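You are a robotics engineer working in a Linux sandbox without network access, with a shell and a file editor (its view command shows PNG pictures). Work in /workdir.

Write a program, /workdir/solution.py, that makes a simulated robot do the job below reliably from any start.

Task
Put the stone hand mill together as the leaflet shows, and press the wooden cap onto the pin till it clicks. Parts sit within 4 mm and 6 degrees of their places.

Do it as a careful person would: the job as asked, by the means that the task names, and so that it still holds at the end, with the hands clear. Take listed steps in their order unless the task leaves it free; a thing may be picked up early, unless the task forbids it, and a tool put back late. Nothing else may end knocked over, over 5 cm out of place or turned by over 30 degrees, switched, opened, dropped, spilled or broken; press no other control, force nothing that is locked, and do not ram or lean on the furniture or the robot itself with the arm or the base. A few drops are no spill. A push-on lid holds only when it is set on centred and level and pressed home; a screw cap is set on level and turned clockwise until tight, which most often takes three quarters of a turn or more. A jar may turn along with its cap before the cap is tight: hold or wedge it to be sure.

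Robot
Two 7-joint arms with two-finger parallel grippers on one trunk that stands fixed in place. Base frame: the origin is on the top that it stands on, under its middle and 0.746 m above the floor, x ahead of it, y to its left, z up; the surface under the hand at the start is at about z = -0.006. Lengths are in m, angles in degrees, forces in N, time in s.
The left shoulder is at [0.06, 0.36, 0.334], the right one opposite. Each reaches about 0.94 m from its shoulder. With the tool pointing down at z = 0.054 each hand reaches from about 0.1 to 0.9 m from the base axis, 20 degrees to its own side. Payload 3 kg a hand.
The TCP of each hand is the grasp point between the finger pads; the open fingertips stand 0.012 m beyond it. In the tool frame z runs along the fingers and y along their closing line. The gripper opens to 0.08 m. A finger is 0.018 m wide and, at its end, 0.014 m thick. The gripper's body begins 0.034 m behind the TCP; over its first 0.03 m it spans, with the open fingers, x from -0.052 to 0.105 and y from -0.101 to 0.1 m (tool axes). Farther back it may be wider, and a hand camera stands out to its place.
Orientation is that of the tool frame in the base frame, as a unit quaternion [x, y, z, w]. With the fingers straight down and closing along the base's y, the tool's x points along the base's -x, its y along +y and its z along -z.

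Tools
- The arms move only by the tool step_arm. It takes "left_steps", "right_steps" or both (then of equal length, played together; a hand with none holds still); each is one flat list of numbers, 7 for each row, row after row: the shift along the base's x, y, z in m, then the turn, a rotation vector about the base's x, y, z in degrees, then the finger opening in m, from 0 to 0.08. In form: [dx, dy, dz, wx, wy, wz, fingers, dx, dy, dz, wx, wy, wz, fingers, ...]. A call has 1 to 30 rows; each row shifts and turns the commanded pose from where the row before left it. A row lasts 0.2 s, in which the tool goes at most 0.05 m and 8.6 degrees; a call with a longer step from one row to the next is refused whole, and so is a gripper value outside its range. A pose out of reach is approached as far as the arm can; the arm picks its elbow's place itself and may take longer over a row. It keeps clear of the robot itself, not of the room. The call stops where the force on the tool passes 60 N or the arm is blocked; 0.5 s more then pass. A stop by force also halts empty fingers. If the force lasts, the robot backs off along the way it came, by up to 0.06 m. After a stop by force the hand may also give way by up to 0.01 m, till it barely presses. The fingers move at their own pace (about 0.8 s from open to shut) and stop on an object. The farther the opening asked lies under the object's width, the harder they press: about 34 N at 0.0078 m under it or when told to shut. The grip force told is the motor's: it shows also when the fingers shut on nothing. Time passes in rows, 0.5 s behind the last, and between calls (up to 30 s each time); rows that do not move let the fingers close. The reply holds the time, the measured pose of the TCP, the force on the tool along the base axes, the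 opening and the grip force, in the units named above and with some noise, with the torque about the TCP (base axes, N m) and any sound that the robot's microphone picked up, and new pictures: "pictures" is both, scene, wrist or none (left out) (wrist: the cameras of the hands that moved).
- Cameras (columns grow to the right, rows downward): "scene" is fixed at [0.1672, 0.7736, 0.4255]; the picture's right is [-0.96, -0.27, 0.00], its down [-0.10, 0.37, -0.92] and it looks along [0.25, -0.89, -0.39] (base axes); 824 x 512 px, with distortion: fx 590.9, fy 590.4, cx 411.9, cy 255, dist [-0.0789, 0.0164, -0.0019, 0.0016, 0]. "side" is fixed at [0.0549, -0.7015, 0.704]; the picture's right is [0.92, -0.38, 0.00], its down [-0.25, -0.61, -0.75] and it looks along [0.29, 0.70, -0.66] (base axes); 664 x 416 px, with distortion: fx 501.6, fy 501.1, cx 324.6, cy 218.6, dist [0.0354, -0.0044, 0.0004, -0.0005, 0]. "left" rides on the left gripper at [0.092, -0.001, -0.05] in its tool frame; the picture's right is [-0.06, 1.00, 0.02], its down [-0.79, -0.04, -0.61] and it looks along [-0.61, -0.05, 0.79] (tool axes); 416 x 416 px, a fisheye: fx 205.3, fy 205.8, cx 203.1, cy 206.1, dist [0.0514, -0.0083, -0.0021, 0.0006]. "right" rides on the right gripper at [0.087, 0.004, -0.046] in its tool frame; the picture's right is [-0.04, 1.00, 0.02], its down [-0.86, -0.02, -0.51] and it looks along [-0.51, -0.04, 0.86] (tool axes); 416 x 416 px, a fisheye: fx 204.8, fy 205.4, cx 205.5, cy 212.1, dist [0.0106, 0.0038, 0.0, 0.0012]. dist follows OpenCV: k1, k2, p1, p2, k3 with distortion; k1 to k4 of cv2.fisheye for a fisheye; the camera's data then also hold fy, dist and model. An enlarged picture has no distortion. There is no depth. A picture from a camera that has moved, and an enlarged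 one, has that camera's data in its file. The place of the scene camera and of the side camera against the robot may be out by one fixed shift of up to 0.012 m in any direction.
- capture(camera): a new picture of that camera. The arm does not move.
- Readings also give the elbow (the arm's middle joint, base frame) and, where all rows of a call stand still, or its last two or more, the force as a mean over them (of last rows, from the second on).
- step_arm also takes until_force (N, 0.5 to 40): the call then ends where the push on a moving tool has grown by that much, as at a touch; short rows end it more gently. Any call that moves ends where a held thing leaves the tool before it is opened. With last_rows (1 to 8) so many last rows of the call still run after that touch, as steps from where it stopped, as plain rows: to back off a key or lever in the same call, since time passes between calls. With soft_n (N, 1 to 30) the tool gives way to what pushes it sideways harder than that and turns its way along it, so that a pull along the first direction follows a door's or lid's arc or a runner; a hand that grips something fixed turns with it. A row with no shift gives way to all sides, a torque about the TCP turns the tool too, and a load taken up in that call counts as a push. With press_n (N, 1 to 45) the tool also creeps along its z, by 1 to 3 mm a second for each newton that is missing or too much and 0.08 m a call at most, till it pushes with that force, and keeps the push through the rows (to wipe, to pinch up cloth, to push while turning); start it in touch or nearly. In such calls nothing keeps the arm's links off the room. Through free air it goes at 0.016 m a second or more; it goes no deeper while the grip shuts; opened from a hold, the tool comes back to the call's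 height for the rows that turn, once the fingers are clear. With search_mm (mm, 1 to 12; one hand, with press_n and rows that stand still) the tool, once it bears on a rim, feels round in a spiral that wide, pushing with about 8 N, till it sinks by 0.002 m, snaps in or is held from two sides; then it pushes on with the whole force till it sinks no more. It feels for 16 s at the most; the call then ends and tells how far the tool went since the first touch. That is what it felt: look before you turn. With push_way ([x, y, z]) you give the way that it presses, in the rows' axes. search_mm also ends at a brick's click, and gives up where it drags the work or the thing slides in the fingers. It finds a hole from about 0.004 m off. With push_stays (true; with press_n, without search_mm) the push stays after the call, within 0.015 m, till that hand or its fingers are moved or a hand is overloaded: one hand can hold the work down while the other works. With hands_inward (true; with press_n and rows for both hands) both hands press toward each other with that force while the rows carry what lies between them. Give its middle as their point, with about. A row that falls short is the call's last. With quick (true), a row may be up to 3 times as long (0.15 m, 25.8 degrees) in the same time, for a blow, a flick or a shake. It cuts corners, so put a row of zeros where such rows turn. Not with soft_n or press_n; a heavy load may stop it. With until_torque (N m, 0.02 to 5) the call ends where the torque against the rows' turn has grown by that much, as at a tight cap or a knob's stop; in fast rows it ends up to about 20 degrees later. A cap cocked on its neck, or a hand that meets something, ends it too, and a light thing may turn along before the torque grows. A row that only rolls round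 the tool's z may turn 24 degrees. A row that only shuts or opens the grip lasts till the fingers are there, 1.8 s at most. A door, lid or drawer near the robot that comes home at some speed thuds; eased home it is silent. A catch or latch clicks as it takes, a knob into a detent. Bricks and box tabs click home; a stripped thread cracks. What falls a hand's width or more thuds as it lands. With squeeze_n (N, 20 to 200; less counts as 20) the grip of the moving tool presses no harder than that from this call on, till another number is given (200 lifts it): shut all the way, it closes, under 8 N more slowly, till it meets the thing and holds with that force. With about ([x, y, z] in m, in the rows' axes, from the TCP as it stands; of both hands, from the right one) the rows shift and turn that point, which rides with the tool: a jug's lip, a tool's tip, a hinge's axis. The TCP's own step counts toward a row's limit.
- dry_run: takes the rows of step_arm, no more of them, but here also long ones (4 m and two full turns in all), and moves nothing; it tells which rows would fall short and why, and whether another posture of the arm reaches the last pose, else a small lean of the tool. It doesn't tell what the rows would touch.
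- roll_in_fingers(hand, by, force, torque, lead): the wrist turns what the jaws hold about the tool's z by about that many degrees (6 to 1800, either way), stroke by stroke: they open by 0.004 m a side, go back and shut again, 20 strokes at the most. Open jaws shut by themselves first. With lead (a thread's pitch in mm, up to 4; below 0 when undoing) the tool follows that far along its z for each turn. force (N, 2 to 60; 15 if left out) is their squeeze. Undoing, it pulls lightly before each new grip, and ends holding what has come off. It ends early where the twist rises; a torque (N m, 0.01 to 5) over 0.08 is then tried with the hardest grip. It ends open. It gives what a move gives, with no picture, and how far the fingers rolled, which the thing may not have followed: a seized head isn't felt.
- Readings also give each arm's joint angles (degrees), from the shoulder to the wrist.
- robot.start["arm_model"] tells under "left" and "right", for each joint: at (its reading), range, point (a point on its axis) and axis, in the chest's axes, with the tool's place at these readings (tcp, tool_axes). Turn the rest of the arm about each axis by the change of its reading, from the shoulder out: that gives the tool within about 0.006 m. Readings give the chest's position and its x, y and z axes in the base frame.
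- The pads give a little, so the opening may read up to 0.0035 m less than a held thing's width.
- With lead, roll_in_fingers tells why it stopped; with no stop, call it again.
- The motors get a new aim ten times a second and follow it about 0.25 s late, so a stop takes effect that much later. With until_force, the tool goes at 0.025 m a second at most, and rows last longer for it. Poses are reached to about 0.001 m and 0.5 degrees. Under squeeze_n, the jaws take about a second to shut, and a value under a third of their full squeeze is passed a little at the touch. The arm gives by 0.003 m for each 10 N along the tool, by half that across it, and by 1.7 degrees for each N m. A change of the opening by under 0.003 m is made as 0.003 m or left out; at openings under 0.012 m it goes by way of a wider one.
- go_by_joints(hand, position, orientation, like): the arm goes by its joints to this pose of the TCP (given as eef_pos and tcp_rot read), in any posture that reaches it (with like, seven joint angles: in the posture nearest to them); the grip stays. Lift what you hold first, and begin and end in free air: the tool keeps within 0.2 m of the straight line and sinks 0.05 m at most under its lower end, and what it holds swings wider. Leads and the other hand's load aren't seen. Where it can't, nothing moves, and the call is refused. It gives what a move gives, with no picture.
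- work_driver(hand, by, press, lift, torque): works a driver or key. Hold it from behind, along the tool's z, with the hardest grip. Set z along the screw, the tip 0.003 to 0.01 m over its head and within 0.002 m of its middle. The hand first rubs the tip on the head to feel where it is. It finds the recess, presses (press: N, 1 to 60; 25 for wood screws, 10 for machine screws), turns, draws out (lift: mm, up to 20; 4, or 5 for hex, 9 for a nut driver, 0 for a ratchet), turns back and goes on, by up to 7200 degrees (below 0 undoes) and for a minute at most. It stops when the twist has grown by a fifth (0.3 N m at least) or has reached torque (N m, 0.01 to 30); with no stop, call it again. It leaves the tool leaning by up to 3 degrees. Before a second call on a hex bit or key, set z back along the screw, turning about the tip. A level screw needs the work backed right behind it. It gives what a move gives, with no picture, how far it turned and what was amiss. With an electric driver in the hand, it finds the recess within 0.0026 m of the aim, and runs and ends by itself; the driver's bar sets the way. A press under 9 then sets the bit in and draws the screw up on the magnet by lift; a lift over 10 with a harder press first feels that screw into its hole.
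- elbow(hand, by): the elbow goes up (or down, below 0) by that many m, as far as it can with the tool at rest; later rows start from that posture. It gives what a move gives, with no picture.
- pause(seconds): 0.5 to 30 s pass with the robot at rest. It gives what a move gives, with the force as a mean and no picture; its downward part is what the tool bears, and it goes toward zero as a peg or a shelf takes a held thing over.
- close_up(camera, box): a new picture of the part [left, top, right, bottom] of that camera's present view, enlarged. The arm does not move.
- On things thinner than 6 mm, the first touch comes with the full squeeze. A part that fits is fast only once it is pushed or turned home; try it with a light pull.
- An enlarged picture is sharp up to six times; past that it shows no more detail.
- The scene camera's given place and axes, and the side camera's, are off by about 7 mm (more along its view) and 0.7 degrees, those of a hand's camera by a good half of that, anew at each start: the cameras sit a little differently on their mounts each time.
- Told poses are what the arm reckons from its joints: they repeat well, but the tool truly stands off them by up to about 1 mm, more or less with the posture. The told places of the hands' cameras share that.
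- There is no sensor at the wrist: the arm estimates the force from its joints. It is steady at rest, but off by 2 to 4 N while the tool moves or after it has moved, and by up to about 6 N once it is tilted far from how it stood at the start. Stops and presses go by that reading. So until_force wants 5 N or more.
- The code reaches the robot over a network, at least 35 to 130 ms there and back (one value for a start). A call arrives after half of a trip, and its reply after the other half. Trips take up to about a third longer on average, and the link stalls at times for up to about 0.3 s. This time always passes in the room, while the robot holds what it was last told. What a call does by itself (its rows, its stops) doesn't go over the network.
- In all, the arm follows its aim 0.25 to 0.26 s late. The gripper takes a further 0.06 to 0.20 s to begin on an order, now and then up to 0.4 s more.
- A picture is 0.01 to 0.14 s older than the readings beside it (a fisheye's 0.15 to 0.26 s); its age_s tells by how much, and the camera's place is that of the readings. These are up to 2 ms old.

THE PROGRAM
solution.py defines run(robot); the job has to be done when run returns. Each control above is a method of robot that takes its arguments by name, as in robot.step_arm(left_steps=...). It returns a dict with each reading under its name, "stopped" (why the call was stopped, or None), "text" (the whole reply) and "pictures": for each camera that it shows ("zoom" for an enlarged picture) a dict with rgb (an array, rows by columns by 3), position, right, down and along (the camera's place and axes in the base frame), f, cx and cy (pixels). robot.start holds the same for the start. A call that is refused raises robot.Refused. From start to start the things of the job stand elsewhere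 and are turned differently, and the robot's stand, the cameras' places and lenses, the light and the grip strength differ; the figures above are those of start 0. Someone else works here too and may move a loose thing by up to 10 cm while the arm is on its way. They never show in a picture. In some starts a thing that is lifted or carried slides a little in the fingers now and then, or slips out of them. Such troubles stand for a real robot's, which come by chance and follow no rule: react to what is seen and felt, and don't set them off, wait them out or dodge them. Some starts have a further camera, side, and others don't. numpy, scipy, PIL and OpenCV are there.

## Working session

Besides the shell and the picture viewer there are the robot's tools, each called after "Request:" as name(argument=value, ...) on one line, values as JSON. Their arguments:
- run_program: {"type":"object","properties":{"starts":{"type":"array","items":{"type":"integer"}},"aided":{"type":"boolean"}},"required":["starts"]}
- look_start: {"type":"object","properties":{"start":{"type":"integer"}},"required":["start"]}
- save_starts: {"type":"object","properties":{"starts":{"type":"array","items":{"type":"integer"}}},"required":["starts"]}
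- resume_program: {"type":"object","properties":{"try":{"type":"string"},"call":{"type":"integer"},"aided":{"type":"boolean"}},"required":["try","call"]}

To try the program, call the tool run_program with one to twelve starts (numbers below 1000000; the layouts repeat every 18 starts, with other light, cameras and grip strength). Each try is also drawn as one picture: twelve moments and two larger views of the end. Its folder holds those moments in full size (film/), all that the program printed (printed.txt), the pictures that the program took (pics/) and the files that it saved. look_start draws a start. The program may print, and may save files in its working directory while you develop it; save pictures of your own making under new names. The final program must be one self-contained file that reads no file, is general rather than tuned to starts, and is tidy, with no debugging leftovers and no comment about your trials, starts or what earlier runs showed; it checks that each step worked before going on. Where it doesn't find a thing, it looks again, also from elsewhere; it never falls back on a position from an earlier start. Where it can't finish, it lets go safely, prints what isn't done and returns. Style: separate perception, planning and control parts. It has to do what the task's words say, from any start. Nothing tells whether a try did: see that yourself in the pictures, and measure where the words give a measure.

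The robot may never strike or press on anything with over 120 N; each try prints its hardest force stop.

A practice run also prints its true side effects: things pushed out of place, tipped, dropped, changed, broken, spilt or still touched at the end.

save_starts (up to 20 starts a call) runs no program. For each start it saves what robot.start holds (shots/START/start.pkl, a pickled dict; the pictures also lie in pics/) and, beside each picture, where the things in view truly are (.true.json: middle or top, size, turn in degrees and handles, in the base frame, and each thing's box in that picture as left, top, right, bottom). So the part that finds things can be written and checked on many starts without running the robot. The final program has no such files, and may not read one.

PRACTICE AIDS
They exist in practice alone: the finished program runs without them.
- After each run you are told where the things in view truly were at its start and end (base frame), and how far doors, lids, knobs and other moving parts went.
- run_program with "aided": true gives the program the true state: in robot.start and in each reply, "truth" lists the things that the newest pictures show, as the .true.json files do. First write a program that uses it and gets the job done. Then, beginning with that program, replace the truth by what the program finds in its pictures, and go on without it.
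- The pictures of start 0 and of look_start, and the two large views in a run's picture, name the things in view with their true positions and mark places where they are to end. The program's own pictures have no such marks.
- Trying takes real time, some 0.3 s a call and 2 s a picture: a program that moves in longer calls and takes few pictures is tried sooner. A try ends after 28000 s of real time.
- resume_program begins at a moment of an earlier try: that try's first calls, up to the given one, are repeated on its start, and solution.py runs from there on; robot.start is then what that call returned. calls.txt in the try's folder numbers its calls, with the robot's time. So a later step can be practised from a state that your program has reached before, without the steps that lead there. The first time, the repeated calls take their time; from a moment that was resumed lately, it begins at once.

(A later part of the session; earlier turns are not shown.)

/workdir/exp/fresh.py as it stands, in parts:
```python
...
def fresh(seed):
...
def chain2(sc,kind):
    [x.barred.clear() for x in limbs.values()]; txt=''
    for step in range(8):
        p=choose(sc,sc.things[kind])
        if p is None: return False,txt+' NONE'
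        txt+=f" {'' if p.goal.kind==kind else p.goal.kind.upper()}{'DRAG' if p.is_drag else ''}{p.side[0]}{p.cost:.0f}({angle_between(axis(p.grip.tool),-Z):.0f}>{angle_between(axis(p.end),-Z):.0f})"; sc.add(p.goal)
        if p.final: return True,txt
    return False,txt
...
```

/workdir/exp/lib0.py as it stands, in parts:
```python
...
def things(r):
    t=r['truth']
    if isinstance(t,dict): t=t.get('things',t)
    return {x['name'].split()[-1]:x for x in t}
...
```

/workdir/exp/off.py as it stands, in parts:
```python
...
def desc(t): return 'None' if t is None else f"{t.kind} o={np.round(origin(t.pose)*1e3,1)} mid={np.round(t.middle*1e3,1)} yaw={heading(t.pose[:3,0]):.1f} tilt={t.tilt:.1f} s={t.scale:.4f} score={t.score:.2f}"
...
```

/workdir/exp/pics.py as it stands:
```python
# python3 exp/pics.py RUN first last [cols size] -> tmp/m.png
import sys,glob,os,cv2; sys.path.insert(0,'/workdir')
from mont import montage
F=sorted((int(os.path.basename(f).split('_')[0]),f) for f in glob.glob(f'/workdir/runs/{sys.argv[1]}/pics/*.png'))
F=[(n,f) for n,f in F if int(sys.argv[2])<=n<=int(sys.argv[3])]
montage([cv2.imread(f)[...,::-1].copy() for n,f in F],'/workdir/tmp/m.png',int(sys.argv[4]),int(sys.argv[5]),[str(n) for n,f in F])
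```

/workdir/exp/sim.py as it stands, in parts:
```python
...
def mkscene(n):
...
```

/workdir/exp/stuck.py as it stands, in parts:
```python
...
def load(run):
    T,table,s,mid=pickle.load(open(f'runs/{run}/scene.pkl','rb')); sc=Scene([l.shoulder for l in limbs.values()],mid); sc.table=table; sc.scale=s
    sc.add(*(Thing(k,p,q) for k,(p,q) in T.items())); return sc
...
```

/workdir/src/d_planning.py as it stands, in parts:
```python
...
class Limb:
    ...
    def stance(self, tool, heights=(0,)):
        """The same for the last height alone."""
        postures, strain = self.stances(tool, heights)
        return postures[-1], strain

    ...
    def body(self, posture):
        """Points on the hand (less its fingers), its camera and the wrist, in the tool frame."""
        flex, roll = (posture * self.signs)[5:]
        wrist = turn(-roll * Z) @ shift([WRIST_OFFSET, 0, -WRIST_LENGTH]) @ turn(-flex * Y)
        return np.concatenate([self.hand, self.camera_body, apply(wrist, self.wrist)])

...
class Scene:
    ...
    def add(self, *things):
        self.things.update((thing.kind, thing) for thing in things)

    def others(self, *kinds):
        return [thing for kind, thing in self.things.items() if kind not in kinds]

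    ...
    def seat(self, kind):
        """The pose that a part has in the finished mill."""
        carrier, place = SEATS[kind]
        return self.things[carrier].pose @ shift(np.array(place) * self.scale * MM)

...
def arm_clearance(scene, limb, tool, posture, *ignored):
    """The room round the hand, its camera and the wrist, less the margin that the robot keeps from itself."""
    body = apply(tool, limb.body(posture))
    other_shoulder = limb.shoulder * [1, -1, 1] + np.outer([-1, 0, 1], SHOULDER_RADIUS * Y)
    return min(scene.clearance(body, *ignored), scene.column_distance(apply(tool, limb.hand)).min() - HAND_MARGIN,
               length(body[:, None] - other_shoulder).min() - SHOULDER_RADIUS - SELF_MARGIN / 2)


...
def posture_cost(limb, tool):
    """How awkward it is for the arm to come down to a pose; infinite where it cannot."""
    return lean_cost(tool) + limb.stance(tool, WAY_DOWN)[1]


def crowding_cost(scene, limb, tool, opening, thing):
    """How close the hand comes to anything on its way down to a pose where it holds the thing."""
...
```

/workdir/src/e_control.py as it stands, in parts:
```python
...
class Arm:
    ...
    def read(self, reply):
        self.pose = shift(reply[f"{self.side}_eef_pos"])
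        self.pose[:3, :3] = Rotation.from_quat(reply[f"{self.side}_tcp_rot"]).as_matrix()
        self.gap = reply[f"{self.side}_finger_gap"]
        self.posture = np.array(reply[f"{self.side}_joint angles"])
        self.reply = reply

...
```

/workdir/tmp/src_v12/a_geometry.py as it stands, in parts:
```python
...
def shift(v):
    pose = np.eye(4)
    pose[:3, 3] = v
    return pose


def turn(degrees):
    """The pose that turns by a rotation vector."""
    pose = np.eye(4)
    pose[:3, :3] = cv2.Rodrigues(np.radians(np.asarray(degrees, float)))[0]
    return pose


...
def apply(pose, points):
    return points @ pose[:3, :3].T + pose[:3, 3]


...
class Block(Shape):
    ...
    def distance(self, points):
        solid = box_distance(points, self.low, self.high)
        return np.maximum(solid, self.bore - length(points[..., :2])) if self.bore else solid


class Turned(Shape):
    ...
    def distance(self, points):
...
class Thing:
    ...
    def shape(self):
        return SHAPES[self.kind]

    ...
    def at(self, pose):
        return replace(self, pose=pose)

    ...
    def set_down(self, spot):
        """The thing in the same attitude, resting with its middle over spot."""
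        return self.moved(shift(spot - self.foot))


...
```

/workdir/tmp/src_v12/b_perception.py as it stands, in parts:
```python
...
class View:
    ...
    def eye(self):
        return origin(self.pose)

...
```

View /workdir/runs/065_start173/film.png

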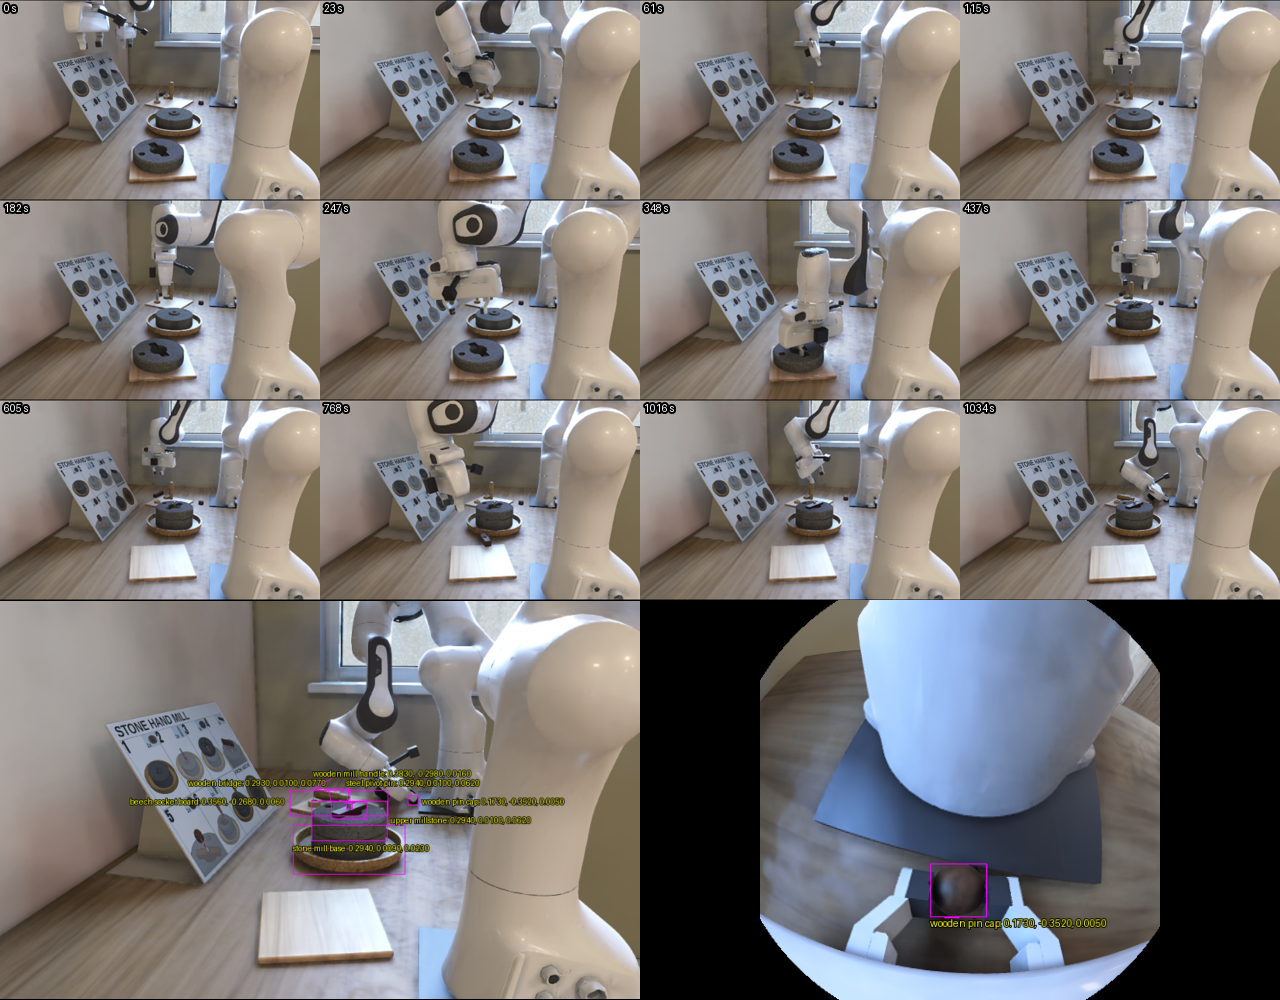

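```bash
cd /workdir && cat > tmp/t1.py <<'E'
__name__='x'
exec(open('exp/fresh.py').read())
sc=mkscene(11); sc.add(sc.things['pin'].at(sc.seat('pin'))); sc.add(sc.things['stone'].at(sc.seat('stone')@turn(-120*Z))); sc.add(sc.things['bridge'].at(sc.seat('bridge')))
c=sc.things['cap']; sc.add(c.set_down(np.array([0.173,-0.352,sc.table])))
for t in sc.others(): print(desc(t))
T=shift([0.1784,-0.3507,0.0162+sc.table+0.006]); T[:3,:3]=Rotation.from_quat([-0.059,0.885,-0.026,-0.461]).as_matrix(); l=limbs['right']; q=np.array([120.4,-37.7,-134.0,161.2,-41.8,62.3,30.7])
for h in (0,.015,.04,.07):
    B=apply(shift(h*Z)@T,l.body(q)); print(h,{k:round(sc.things[k].distance(B).min()*1e3,1) for k in('handle','rack')},arm_clearance(sc,l,shift(h*Z)@T,q,'cap'))
print(crowding_cost(sc,l,T,0.038,sc.things['cap']),posture_cost(l,T),l.stance(T))
t0=time.time(); print(chain2(sc,'cap'),time.time()-t0)
E
python3 tmp/t1.py; grep -n "def box_surface" -A10 src/a_geometry.py; cat src/c_finding.py
```

```text
base o=[294.  10.  -6.] mid=[294.   10.   23.8] yaw=0.0 tilt=0.0 s=1.0286 score=0.00
leaflet o=[507.5 -12.   -6. ] mid=[507.5 -12.  126.4] yaw=0.0 tilt=0.0 s=1.0000 score=0.00
rack o=[ 356. -268.   -6.] mid=[ 356.  -268.    -0.9] yaw=-111.0 tilt=0.0 s=1.0286 score=0.00
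board o=[296. 273.  -6.] mid=[296.  273.   -1.2] yaw=-74.0 tilt=0.0 s=0.9556 score=0.00
stone o=[294.   10.   47.5] mid=[294.   10.   62.9] yaw=-120.0 tilt=0.0 s=1.0286 score=0.00
pin o=[294.  10.  29.] mid=[294.   10.   62.7] yaw=0.0 tilt=0.0 s=1.0286 score=0.00
cap o=[ 173. -352.   -6.] mid=[ 173.  -352.     5.3] yaw=81.0 tilt=0.0 s=1.0286 score=0.00
handle o=[ 356.  -317.     3.7] mid=[ 356. -317.   51.] yaw=125.0 tilt=0.0 s=1.0286 score=0.00
bridge o=[294.   10.   68.1] mid=[294.   10.   77.2] yaw=-120.0 tilt=0.0 s=1.0286 score=0.00
0 {'handle': np.float64(-1.2), 'rack': np.float64(-1.7)} -0.001688187687222283
0.015 {'handle': np.float64(4.3), 'rack': np.float64(11.2)} -0.001645026405356815
0.04 {'handle': np.float64(17.7), 'rack': np.float64(36.2)} 0.003798668826421627
0.07 {'handle': np.float64(42.5), 'rack': np.float64(66.2)} 0.010354973594643185
inf 8.356205980656625 (array([  5.8761,  21.6793,   0.    , 163.9745,  -0.7131,  49.3409,  -1.    ]), np.float64(0.04930388177258667))
(False, ' HANDLEr1(11>11) NONE') 104.24956846237183
121:def box_surface(low, high, spacing):
122-    points = lattice(*(np.linspace(a, b, int(np.ceil((b - a) / spacing)) + 1) for a, b in zip(low, high)))
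123-    return points[box_distance(points, low, high) > -1e-9]
124-
125-
126-def straight_edge(start, end, normal_a, normal_b, spacing):
127-    """Edge samples: each is a point, a tangent and the normals of the two faces."""
128-    start, end = np.array(start, float), np.array(end, float)
129-    count = max(2, round(length(end - start) / spacing))
130-    return np.array([[start + (end - start) * (i + 0.5) / count, unit(end - start), normal_a, normal_b]
131-                     for i in range(count)])
# How each thing may rest: its tilt, and the turns to try with it (degrees).
ATTITUDES = {
    "base": [(0, [0])],
    "stone": [(0, range(0, 180, 15))],
    "pin": [(0, [0]), (90, range(0, 360, 10))],
    "bridge": [(0, range(0, 180, 8)), (10, range(0, 360, 10)), (90, range(0, 90, 30))],
    "cap": [(0, [0]), (90, range(0, 360, 60)), (180, [0])],
    "handle": [(0, [0]), (86, range(0, 360, 10))],
    "board": [(0, range(0, 90, 3))],
    "leaflet": [(0, range(-24, 25, 2))],
}
SIZES = np.arange(0.88, 1.13, 0.04)
CELL = 0.06
CERTAIN, RECOGNISED, STILL_THERE, FAINT = 0.68, 0.55, 0.42, 0.35


def doubted(thing, obstacles):
    """The thing with its score lowered as far as it cuts into others."""
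    return replace(thing, score=thing.score - thing.overlap(obstacles))


def candidates(kind, scales, spots, views, obstacles=(), count=1):
    """The likeliest places of a thing that rests near one of the spots, the best first."""
    guesses = [Thing(kind, turn(yaw * Z) @ turn(tilt * Y), scale).set_down(0 * Z)
               for scale in scales for tilt, yaws in ATTITUDES[kind] for yaw in yaws]
    steps = span_of(CELL / 2, 3 * MM)
    found = sweep(guesses, spots, lattice(steps, steps, [0]), views, obstacles)[:150]
    return distinct(best_first(doubted(thing, obstacles) for thing in found), 0.02, count)


def look_alikes(thing):
    """The thing in those poses that are hard to tell apart from afar."""
    turns = {
        "stone": [0 * Z, 180 * Z],
        "pin": [0 * X, 180 * X],
        "handle": [0 * X, 180 * X],
        "bridge": [angle * X for angle in range(0, 180, 30)],
        "cap": [0 * X, 180 * X, *(apply(turn(angle * Z), 90 * X) for angle in range(0, 360, 60))],
        "rack": [angle * Z for angle in range(0, 360, 90)],
    }.get(thing.kind, [0 * Z])
    return [thing.moved(turn_about(thing.middle, thing.pose[:3, :3] @ degrees)) for degrees in turns]


def refine(guess, views, obstacles):
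    """The exact pose of a thing that lies within a centimetre of the guess, from close views."""
    freedom = SLIDING if guess.kind == "base" else FREE
    rough = fit(guess, views, freedom, 6 * MM, obstacles)
    starts = [guess, *(rough.moved(shift(step * axis(rough.pose))) for step in span_of(freedom[2] / 2, 5 * MM))]
    return best_first(doubted(fit(start, views, freedom, 3 * MM, obstacles), obstacles) for start in starts)[0]


def identify(guess, views, obstacles):
    """The same for a thing that may also lie another way round, or somewhat farther off."""
    found = [refine(thing, views, obstacles) for thing in look_alikes(guess)]
    if best_first(found)[0].score < CERTAIN:
        coarse = [view.coarsened() for view in views]
        for other in candidates(guess.kind, [guess.scale], [guess.foot], coarse, obstacles):
            found += [refine(thing, views, obstacles) for thing in look_alikes(other)]
    return best_first(found)[0]


def overview(views, spots):
    """The base and the leaflet, roughly; nothing unless both are seen."""
    found = candidates("base", SIZES, spots, views) + candidates("leaflet", [1.0], spots, views)
    return found if len(found) == 2 and found[0].score > 0.46 and found[1].score > 0.38 else []


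def measure_base(face, views):
    """The base, with its size, from close views and a first guess at the middle of its face."""
    guesses = [Thing("base", shift(face - BED_HEIGHT * scale * MM * Z), scale) for scale in SIZES]
    best = best_first([fit(guess, views[:3], LEVEL_AND_SIZE, 6 * MM) for guess in guesses])[0]
    return fit(best, views, LEVEL_AND_SIZE, 2 * MM)


def find_board(views, spots, scale, obstacles):
    """The board that lies near one of the spots, with sockets or without; nothing if none is seen."""
    found = candidates("board", [scale], spots, views, obstacles)
    if not found:
        return []
    racks = [fit(rack, views, SLIDING) for rack in look_alikes(replace(found[0], kind="rack"))]
    racks = best_first(racks)
    if racks[0].score > racks[-1].score + 0.06 and racks[0].score > 0.36:
        return racks[:1]
    near = spots[length(spots - found[0].middle) < 1.5 * CELL]
    return [board for board in candidates("board", SIZES, near, views, obstacles) if board.score > 0.43]


def track(thing, view, obstacles):
    """A thing that may have slid a little since it was measured."""
    return best_first([fit(thing, [view], TRACKED, reach * MM, obstacles) for reach in (1.5, 3, 6)])[0]


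def find_held(thing, view, obstacles):
    """A part between the fingers, where it may have slid along the pads or turned about their line.

    One view hardly tells such a turn from a slide, so a large slip is believed only where it fits clearly better."""
    def best_fit(starts, reaches, slide, swivel):
        give = 0.1 if thing.kind in ("stone", "bridge") else 0.01
        freedom = (slide, 1 * MM, slide, give, swivel, give, 0)
        return best_first(fit(start, [view], freedom, reach * MM, obstacles, view.tool)
                          for start in starts for reach in reaches)[0]

    firm, slipped = best_fit([thing], (2, 5), 1 * MM, 0.005), best_fit([thing], (2, 5), 4 * MM, 0.2)
    if max(firm.score, slipped.score) < CERTAIN:
        sag = 8 * X if thing.kind == "stone" else 15 * Y
        starts = [thing.moved(view.tool @ shift(np.array([x, 0, z]) * MM) @ turn(sign * sag) @ inverse(view.tool))
                  for x, z, sign in lattice((-6, 0, 6), (0, 6), (-1, 0, 1))]
        starts += [thing.moved(shift(-depth * MM * Z)) for depth in range(12, 37, 6)]
        slipped = best_first([slipped, best_fit(starts, (5,), 4 * MM, 0.2)])[0]
    return slipped if slipped.score > firm.score + 0.08 else firm
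```

```bash
cd /workdir && cat runs/062_start173/pics/699_zoom.json; echo; cat runs/062_start173/pics/599_right.json; echo; cat > tmp/t2.py <<'E'
import json,glob,os,numpy as np
np.set_printoptions(suppress=True,precision=1)
R='runs/062_start173/pics/'
def meet(ns):
    A=np.zeros((3,3)); b=np.zeros(3)
    for n in ns:
        j=json.load(open(R+f'{n:03d}_zoom.json')); import cv2; h,w=cv2.imread(R+f'{n:03d}_zoom.png').shape[:2]
        d=np.array(j['along'])+np.array(j['right'])*(w/2-j['cx'])/j['f']+np.array(j['down'])*(h/2-j['cy'])/j['f']; d/=np.linalg.norm(d)
        P=np.eye(3)-np.outer(d,d); A+=P; b+=P@j['position']
    return np.linalg.solve(A,b)*1e3
print(meet([699,702,705]))
Z=sorted(int(os.path.basename(f)[:3]) for f in glob.glob(R+'*_zoom.png')); Z=[z for z in Z if z<230]; print(Z)
for i in range(6,len(Z)-2,3): print(Z[i:i+3],meet(Z[i:i+3]))
E
python3 tmp/t2.py; python3 exp/pics.py 062_start173 40 230 12 130; sed -n 1,130p src/b_perception.py
```

```text
{"position": [0.3725, -0.3896, 0.2042], "right": [-0.9935, 0.0232, 0.1119], "down": [0.0754, 0.8692, 0.4888], "along": [-0.0859, 0.4939, -0.8652], "f": 718.9, "cx": 190.5, "cy": 242.1, "age_s": 0.162}
{"position": [0.294, -0.3478, 0.2722], "right": [0.7011, 0.713, 0.0074], "down": [0.6996, -0.6899, 0.1859], "along": [0.1376, -0.1252, -0.9825], "f": 210.4, "cx": 209.9, "cy": 207.2, "fy": 211.0, "dist": [0.0424, -0.0138, 0.001, 0.0006], "model": "fisheye", "age_s": 0.161}
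[ 354.4 -318.    65.7]
[18, 21, 25, 30, 34, 38, 66, 69, 73, 77, 80, 84, 89, 92, 96, 101, 105, 109, 116, 120, 123, 129, 133, 136, 163, 166, 169, 178, 183, 188, 193, 196, 207, 209, 212, 214, 217, 219, 227]
[66, 69, 73] [ 355.1 -316.8   65.8]
[77, 80, 84] [ 425.7 -409.8   -9.2]
[89, 92, 96] [ 414.4 -243.9   37.1]
[101, 105, 109] [ 199.9 -292.8   -1.4]
[116, 120, 123] [282.   15.8  38.5]
[129, 133, 136] [299.6  16.9  12.8]
[163, 166, 169] [298.5 273.1  -4. ]
[178, 183, 188] [ 383.4 -252.4   86.3]
[193, 196, 207] [287.3 -28.3 128.2]
[209, 212, 214] [290.5   3.7  57. ]
[217, 219, 227] [283.6  67.4 143.2]
# ======================================================================================
# Perception
# ======================================================================================

EDGE_CONTRAST = 0.02
DIRECTIONS = 12
VIEW_SLACK = 0.3 * MM


def camera_pose(picture):
    pose = shift(picture["position"])
    axes = np.column_stack([picture["right"], picture["down"], picture["along"]])
    pose[:3, :3] = Rotation.from_matrix(axes).as_matrix()
    return pose


def lens_project(lens, points):
    """Pixels of points given in the camera's frame."""
    centre = np.array([lens["cx"], lens["cy"]])
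    if lens.get("model") != "fisheye":
        return points[..., :2] / np.maximum(points[..., 2:], 1e-4) * lens["f"] + centre
    angle = np.arctan2(length(points[..., :2]), points[..., 2])[..., None]
    bent = angle * np.polyval([*lens["dist"][::-1], 1], np.minimum(angle, 1.4) ** 2)
    return unit(points[..., :2]) * bent * [lens["f"], lens["fy"]] + centre


def sample(image, pixels):
    pixels = np.clip(pixels, -1e4, 1e4).astype(np.float32)
    return cv2.remap(image, pixels[..., 0], pixels[..., 1], cv2.INTER_LINEAR)


def peak_offset(before, peak, after):
    return np.clip(0.5 * (before - after) / np.minimum(before - 2 * peak + after, -1e-9), -1, 1)


class HandCamera:
    """A hand's camera: its told place on the tool, and the correction that calibration finds."""

    def __init__(self, picture, tool):
        self.lens = picture
        self.told_mount = inverse(tool) @ camera_pose(picture)
        self.correction = np.eye(4)

    @property
    def mount(self):
        return self.told_mount @ self.correction

    def preview(self, tool, gap):
        """A view that tells what the camera would see from a tool pose."""
        right, down, along, position = (tool @ self.told_mount)[:3].T
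        return View(dict(self.lens, right=right, down=down, along=along, position=position), self, gap)

    def frame(self, tool, points, margin):
        """The square part of the camera's picture that holds the points with a margin round them."""
        local = to_local(tool @ self.mount, points)
        pixels = lens_project(self.lens, local)
        size = min(self.lens["rgb"].shape[:2])
        half = np.ptp(pixels, axis=0).max() / 2 + self.lens["f"] * margin / length(local).min()
        half = np.clip(half, size / 14, size / 3)
        centre = np.clip((pixels.min(0) + pixels.max(0)) / 2, half, size - half)
        return [int(v) for v in (*(centre - half), *(centre + half))]


class View:
    """One picture of a hand camera."""

    def __init__(self, picture, camera, gap):
        self.picture, self.camera, self.gap = picture, camera, gap
        self.told_pose = camera_pose(picture)
        self.tool = self.told_pose @ inverse(camera.told_mount)
        self.size = np.array(picture["rgb"].shape[1::-1])

    @property
    def pose(self):
        return self.told_pose @ self.camera.correction

    @property
    def eye(self):
        return origin(self.pose)

    def project(self, points):
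        return lens_project(self.picture, to_local(self.pose, points))

    def coarsened(self, focal_length=160):
        """An enlarged picture with fewer pixels."""
        factor = focal_length / self.picture["f"]
        rgb = cv2.resize(self.picture["rgb"], None, fx=factor, fy=factor, interpolation=cv2.INTER_AREA)
        centre = {name: (self.picture[name] + 0.5) * factor - 0.5 for name in ("cx", "cy")}
        return View(dict(self.picture, rgb=rgb, f=focal_length, **centre), self.camera, self.gap)

    def on_level(self, pixels, height):
        """Where the rays through pixels of an enlarged picture meet a level plane."""
        flat = (pixels - [self.picture["cx"], self.picture["cy"]]) / self.picture["f"]
        rays = np.column_stack([flat, np.ones(len(flat))]) @ self.pose[:3, :3].T
        return self.eye + rays * (height - self.eye[2]) / rays[:, 2:]

    def linearise(self, points, tangents):
        """Pixels of edge points, their change per metre of shift, and the edges' normals."""
        pixels = self.project(points[:, None] + np.vstack([0 * Z, 1e-4 * np.eye(3)]))
        rate = (pixels[:, 1:] - pixels[:, :1]) / 1e-4
        along = unit(np.einsum("ni,nij->nj", tangents, rate))
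        return pixels[:, 0], rate, along[:, ::-1] * [-1, 1]

    def shows(self, points, obstacles=()):
        """Which points lie in the picture, hidden neither by the hand nor by the obstacles."""
        pixels = self.project(points)
        shown = ((pixels > 4) & (pixels < self.size - 5)).all(1)
        shown &= unit(points - self.eye) @ axis(self.pose) > 0.5
        for frame, low, high in [*finger_boxes(self.gap), PALM_BOX]:
            eye = to_local(self.tool @ frame, self.eye)
            rays = to_local(self.tool @ frame, points) - eye + 1e-12
            near, far = (low - 0.7 * MM - eye) / rays, (high + 0.7 * MM - eye) / rays
            enter, leave = np.minimum(near, far).max(1), np.maximum(near, far).min(1)
            shown &= ~((enter < leave) & (enter < 1) & (leave > 0))
        steps = np.cumsum(np.linspace(1, 9, 28))[:, None] * MM
        for thing in obstacles:
            trail = points[shown, None] + unit(self.eye - points[shown])[:, None] * steps
            near = length(trail - thing.middle) < thing.extent
            near[near] = thing.distance(trail[near]) < -0.15 * MM
            shown[shown] = ~near.any(1)
        return shown

    @cached_property
    def colour(self):
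        return cv2.GaussianBlur(self.picture["rgb"].astype(np.float32), (0, 0), 0.9)

    @cached_property
    def tensor(self):
        """Products of the colour gradients (xx, xy, yy), relative to the brightness nearby."""
        level = 8 * (cv2.GaussianBlur(self.colour.mean(2), (0, 0), 8)[..., None] + 15)
```

View /workdir/tmp/m.png

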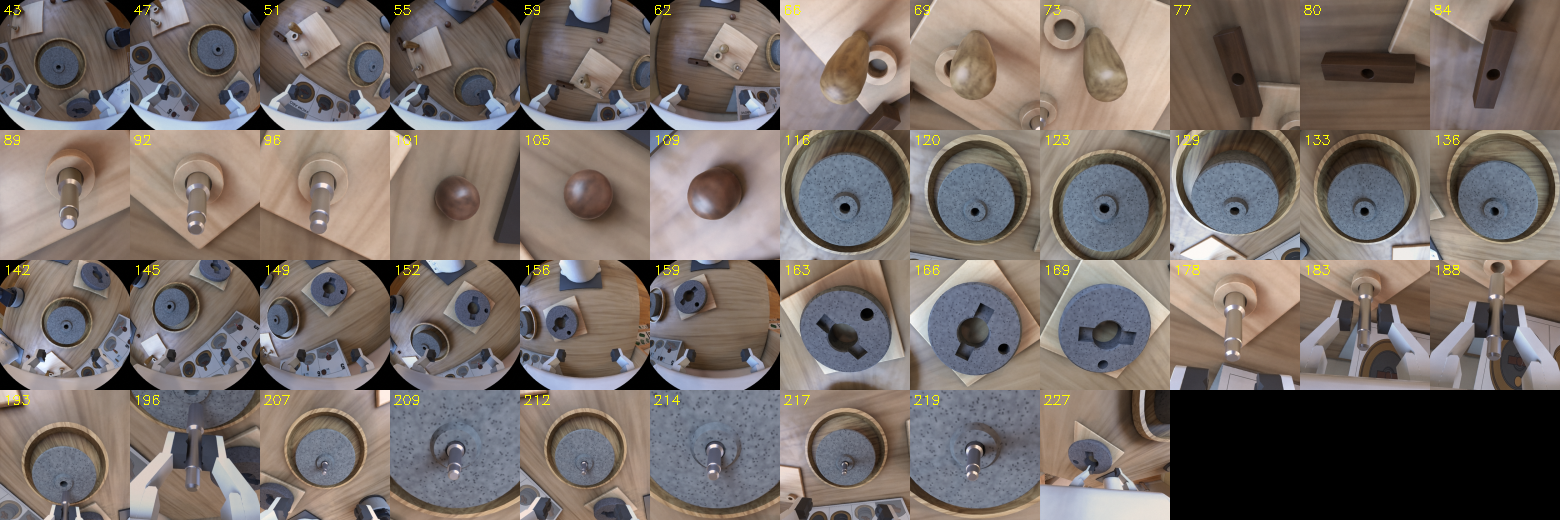

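```bash
cd /workdir && ls && diff tmp/final_v12.py solution.py; wc -l src/*.py; ls tries 2>/dev/null | tail -5
```

```text
build.sh
ed.py
exp
mont.py
pics
runs
shots
solution.py
src
start0
tmp
tools_truth.py
1692c1692
<         if self.load and self.gap < self.load_gap / 2:
---
>         if self.load and self.has_lost_load():
1694a1695,1700
> 
>     def has_lost_load(self):
>         """Whether the fingers have shut on nothing; where the robot tells of a loss, they get the time for that."""
>         if "left the tool" in self.reply["text"]:
>             self.gap = self.robot.pause(seconds=0.5)[f"{self.side}_finger_gap"]
>         return self.gap < self.load_gap / 2
   431 src/a_geometry.py
   331 src/b_perception.py
   110 src/c_finding.py
   740 src/d_planning.py
   374 src/e_control.py
   321 src/f_task.py
  2307 total
```

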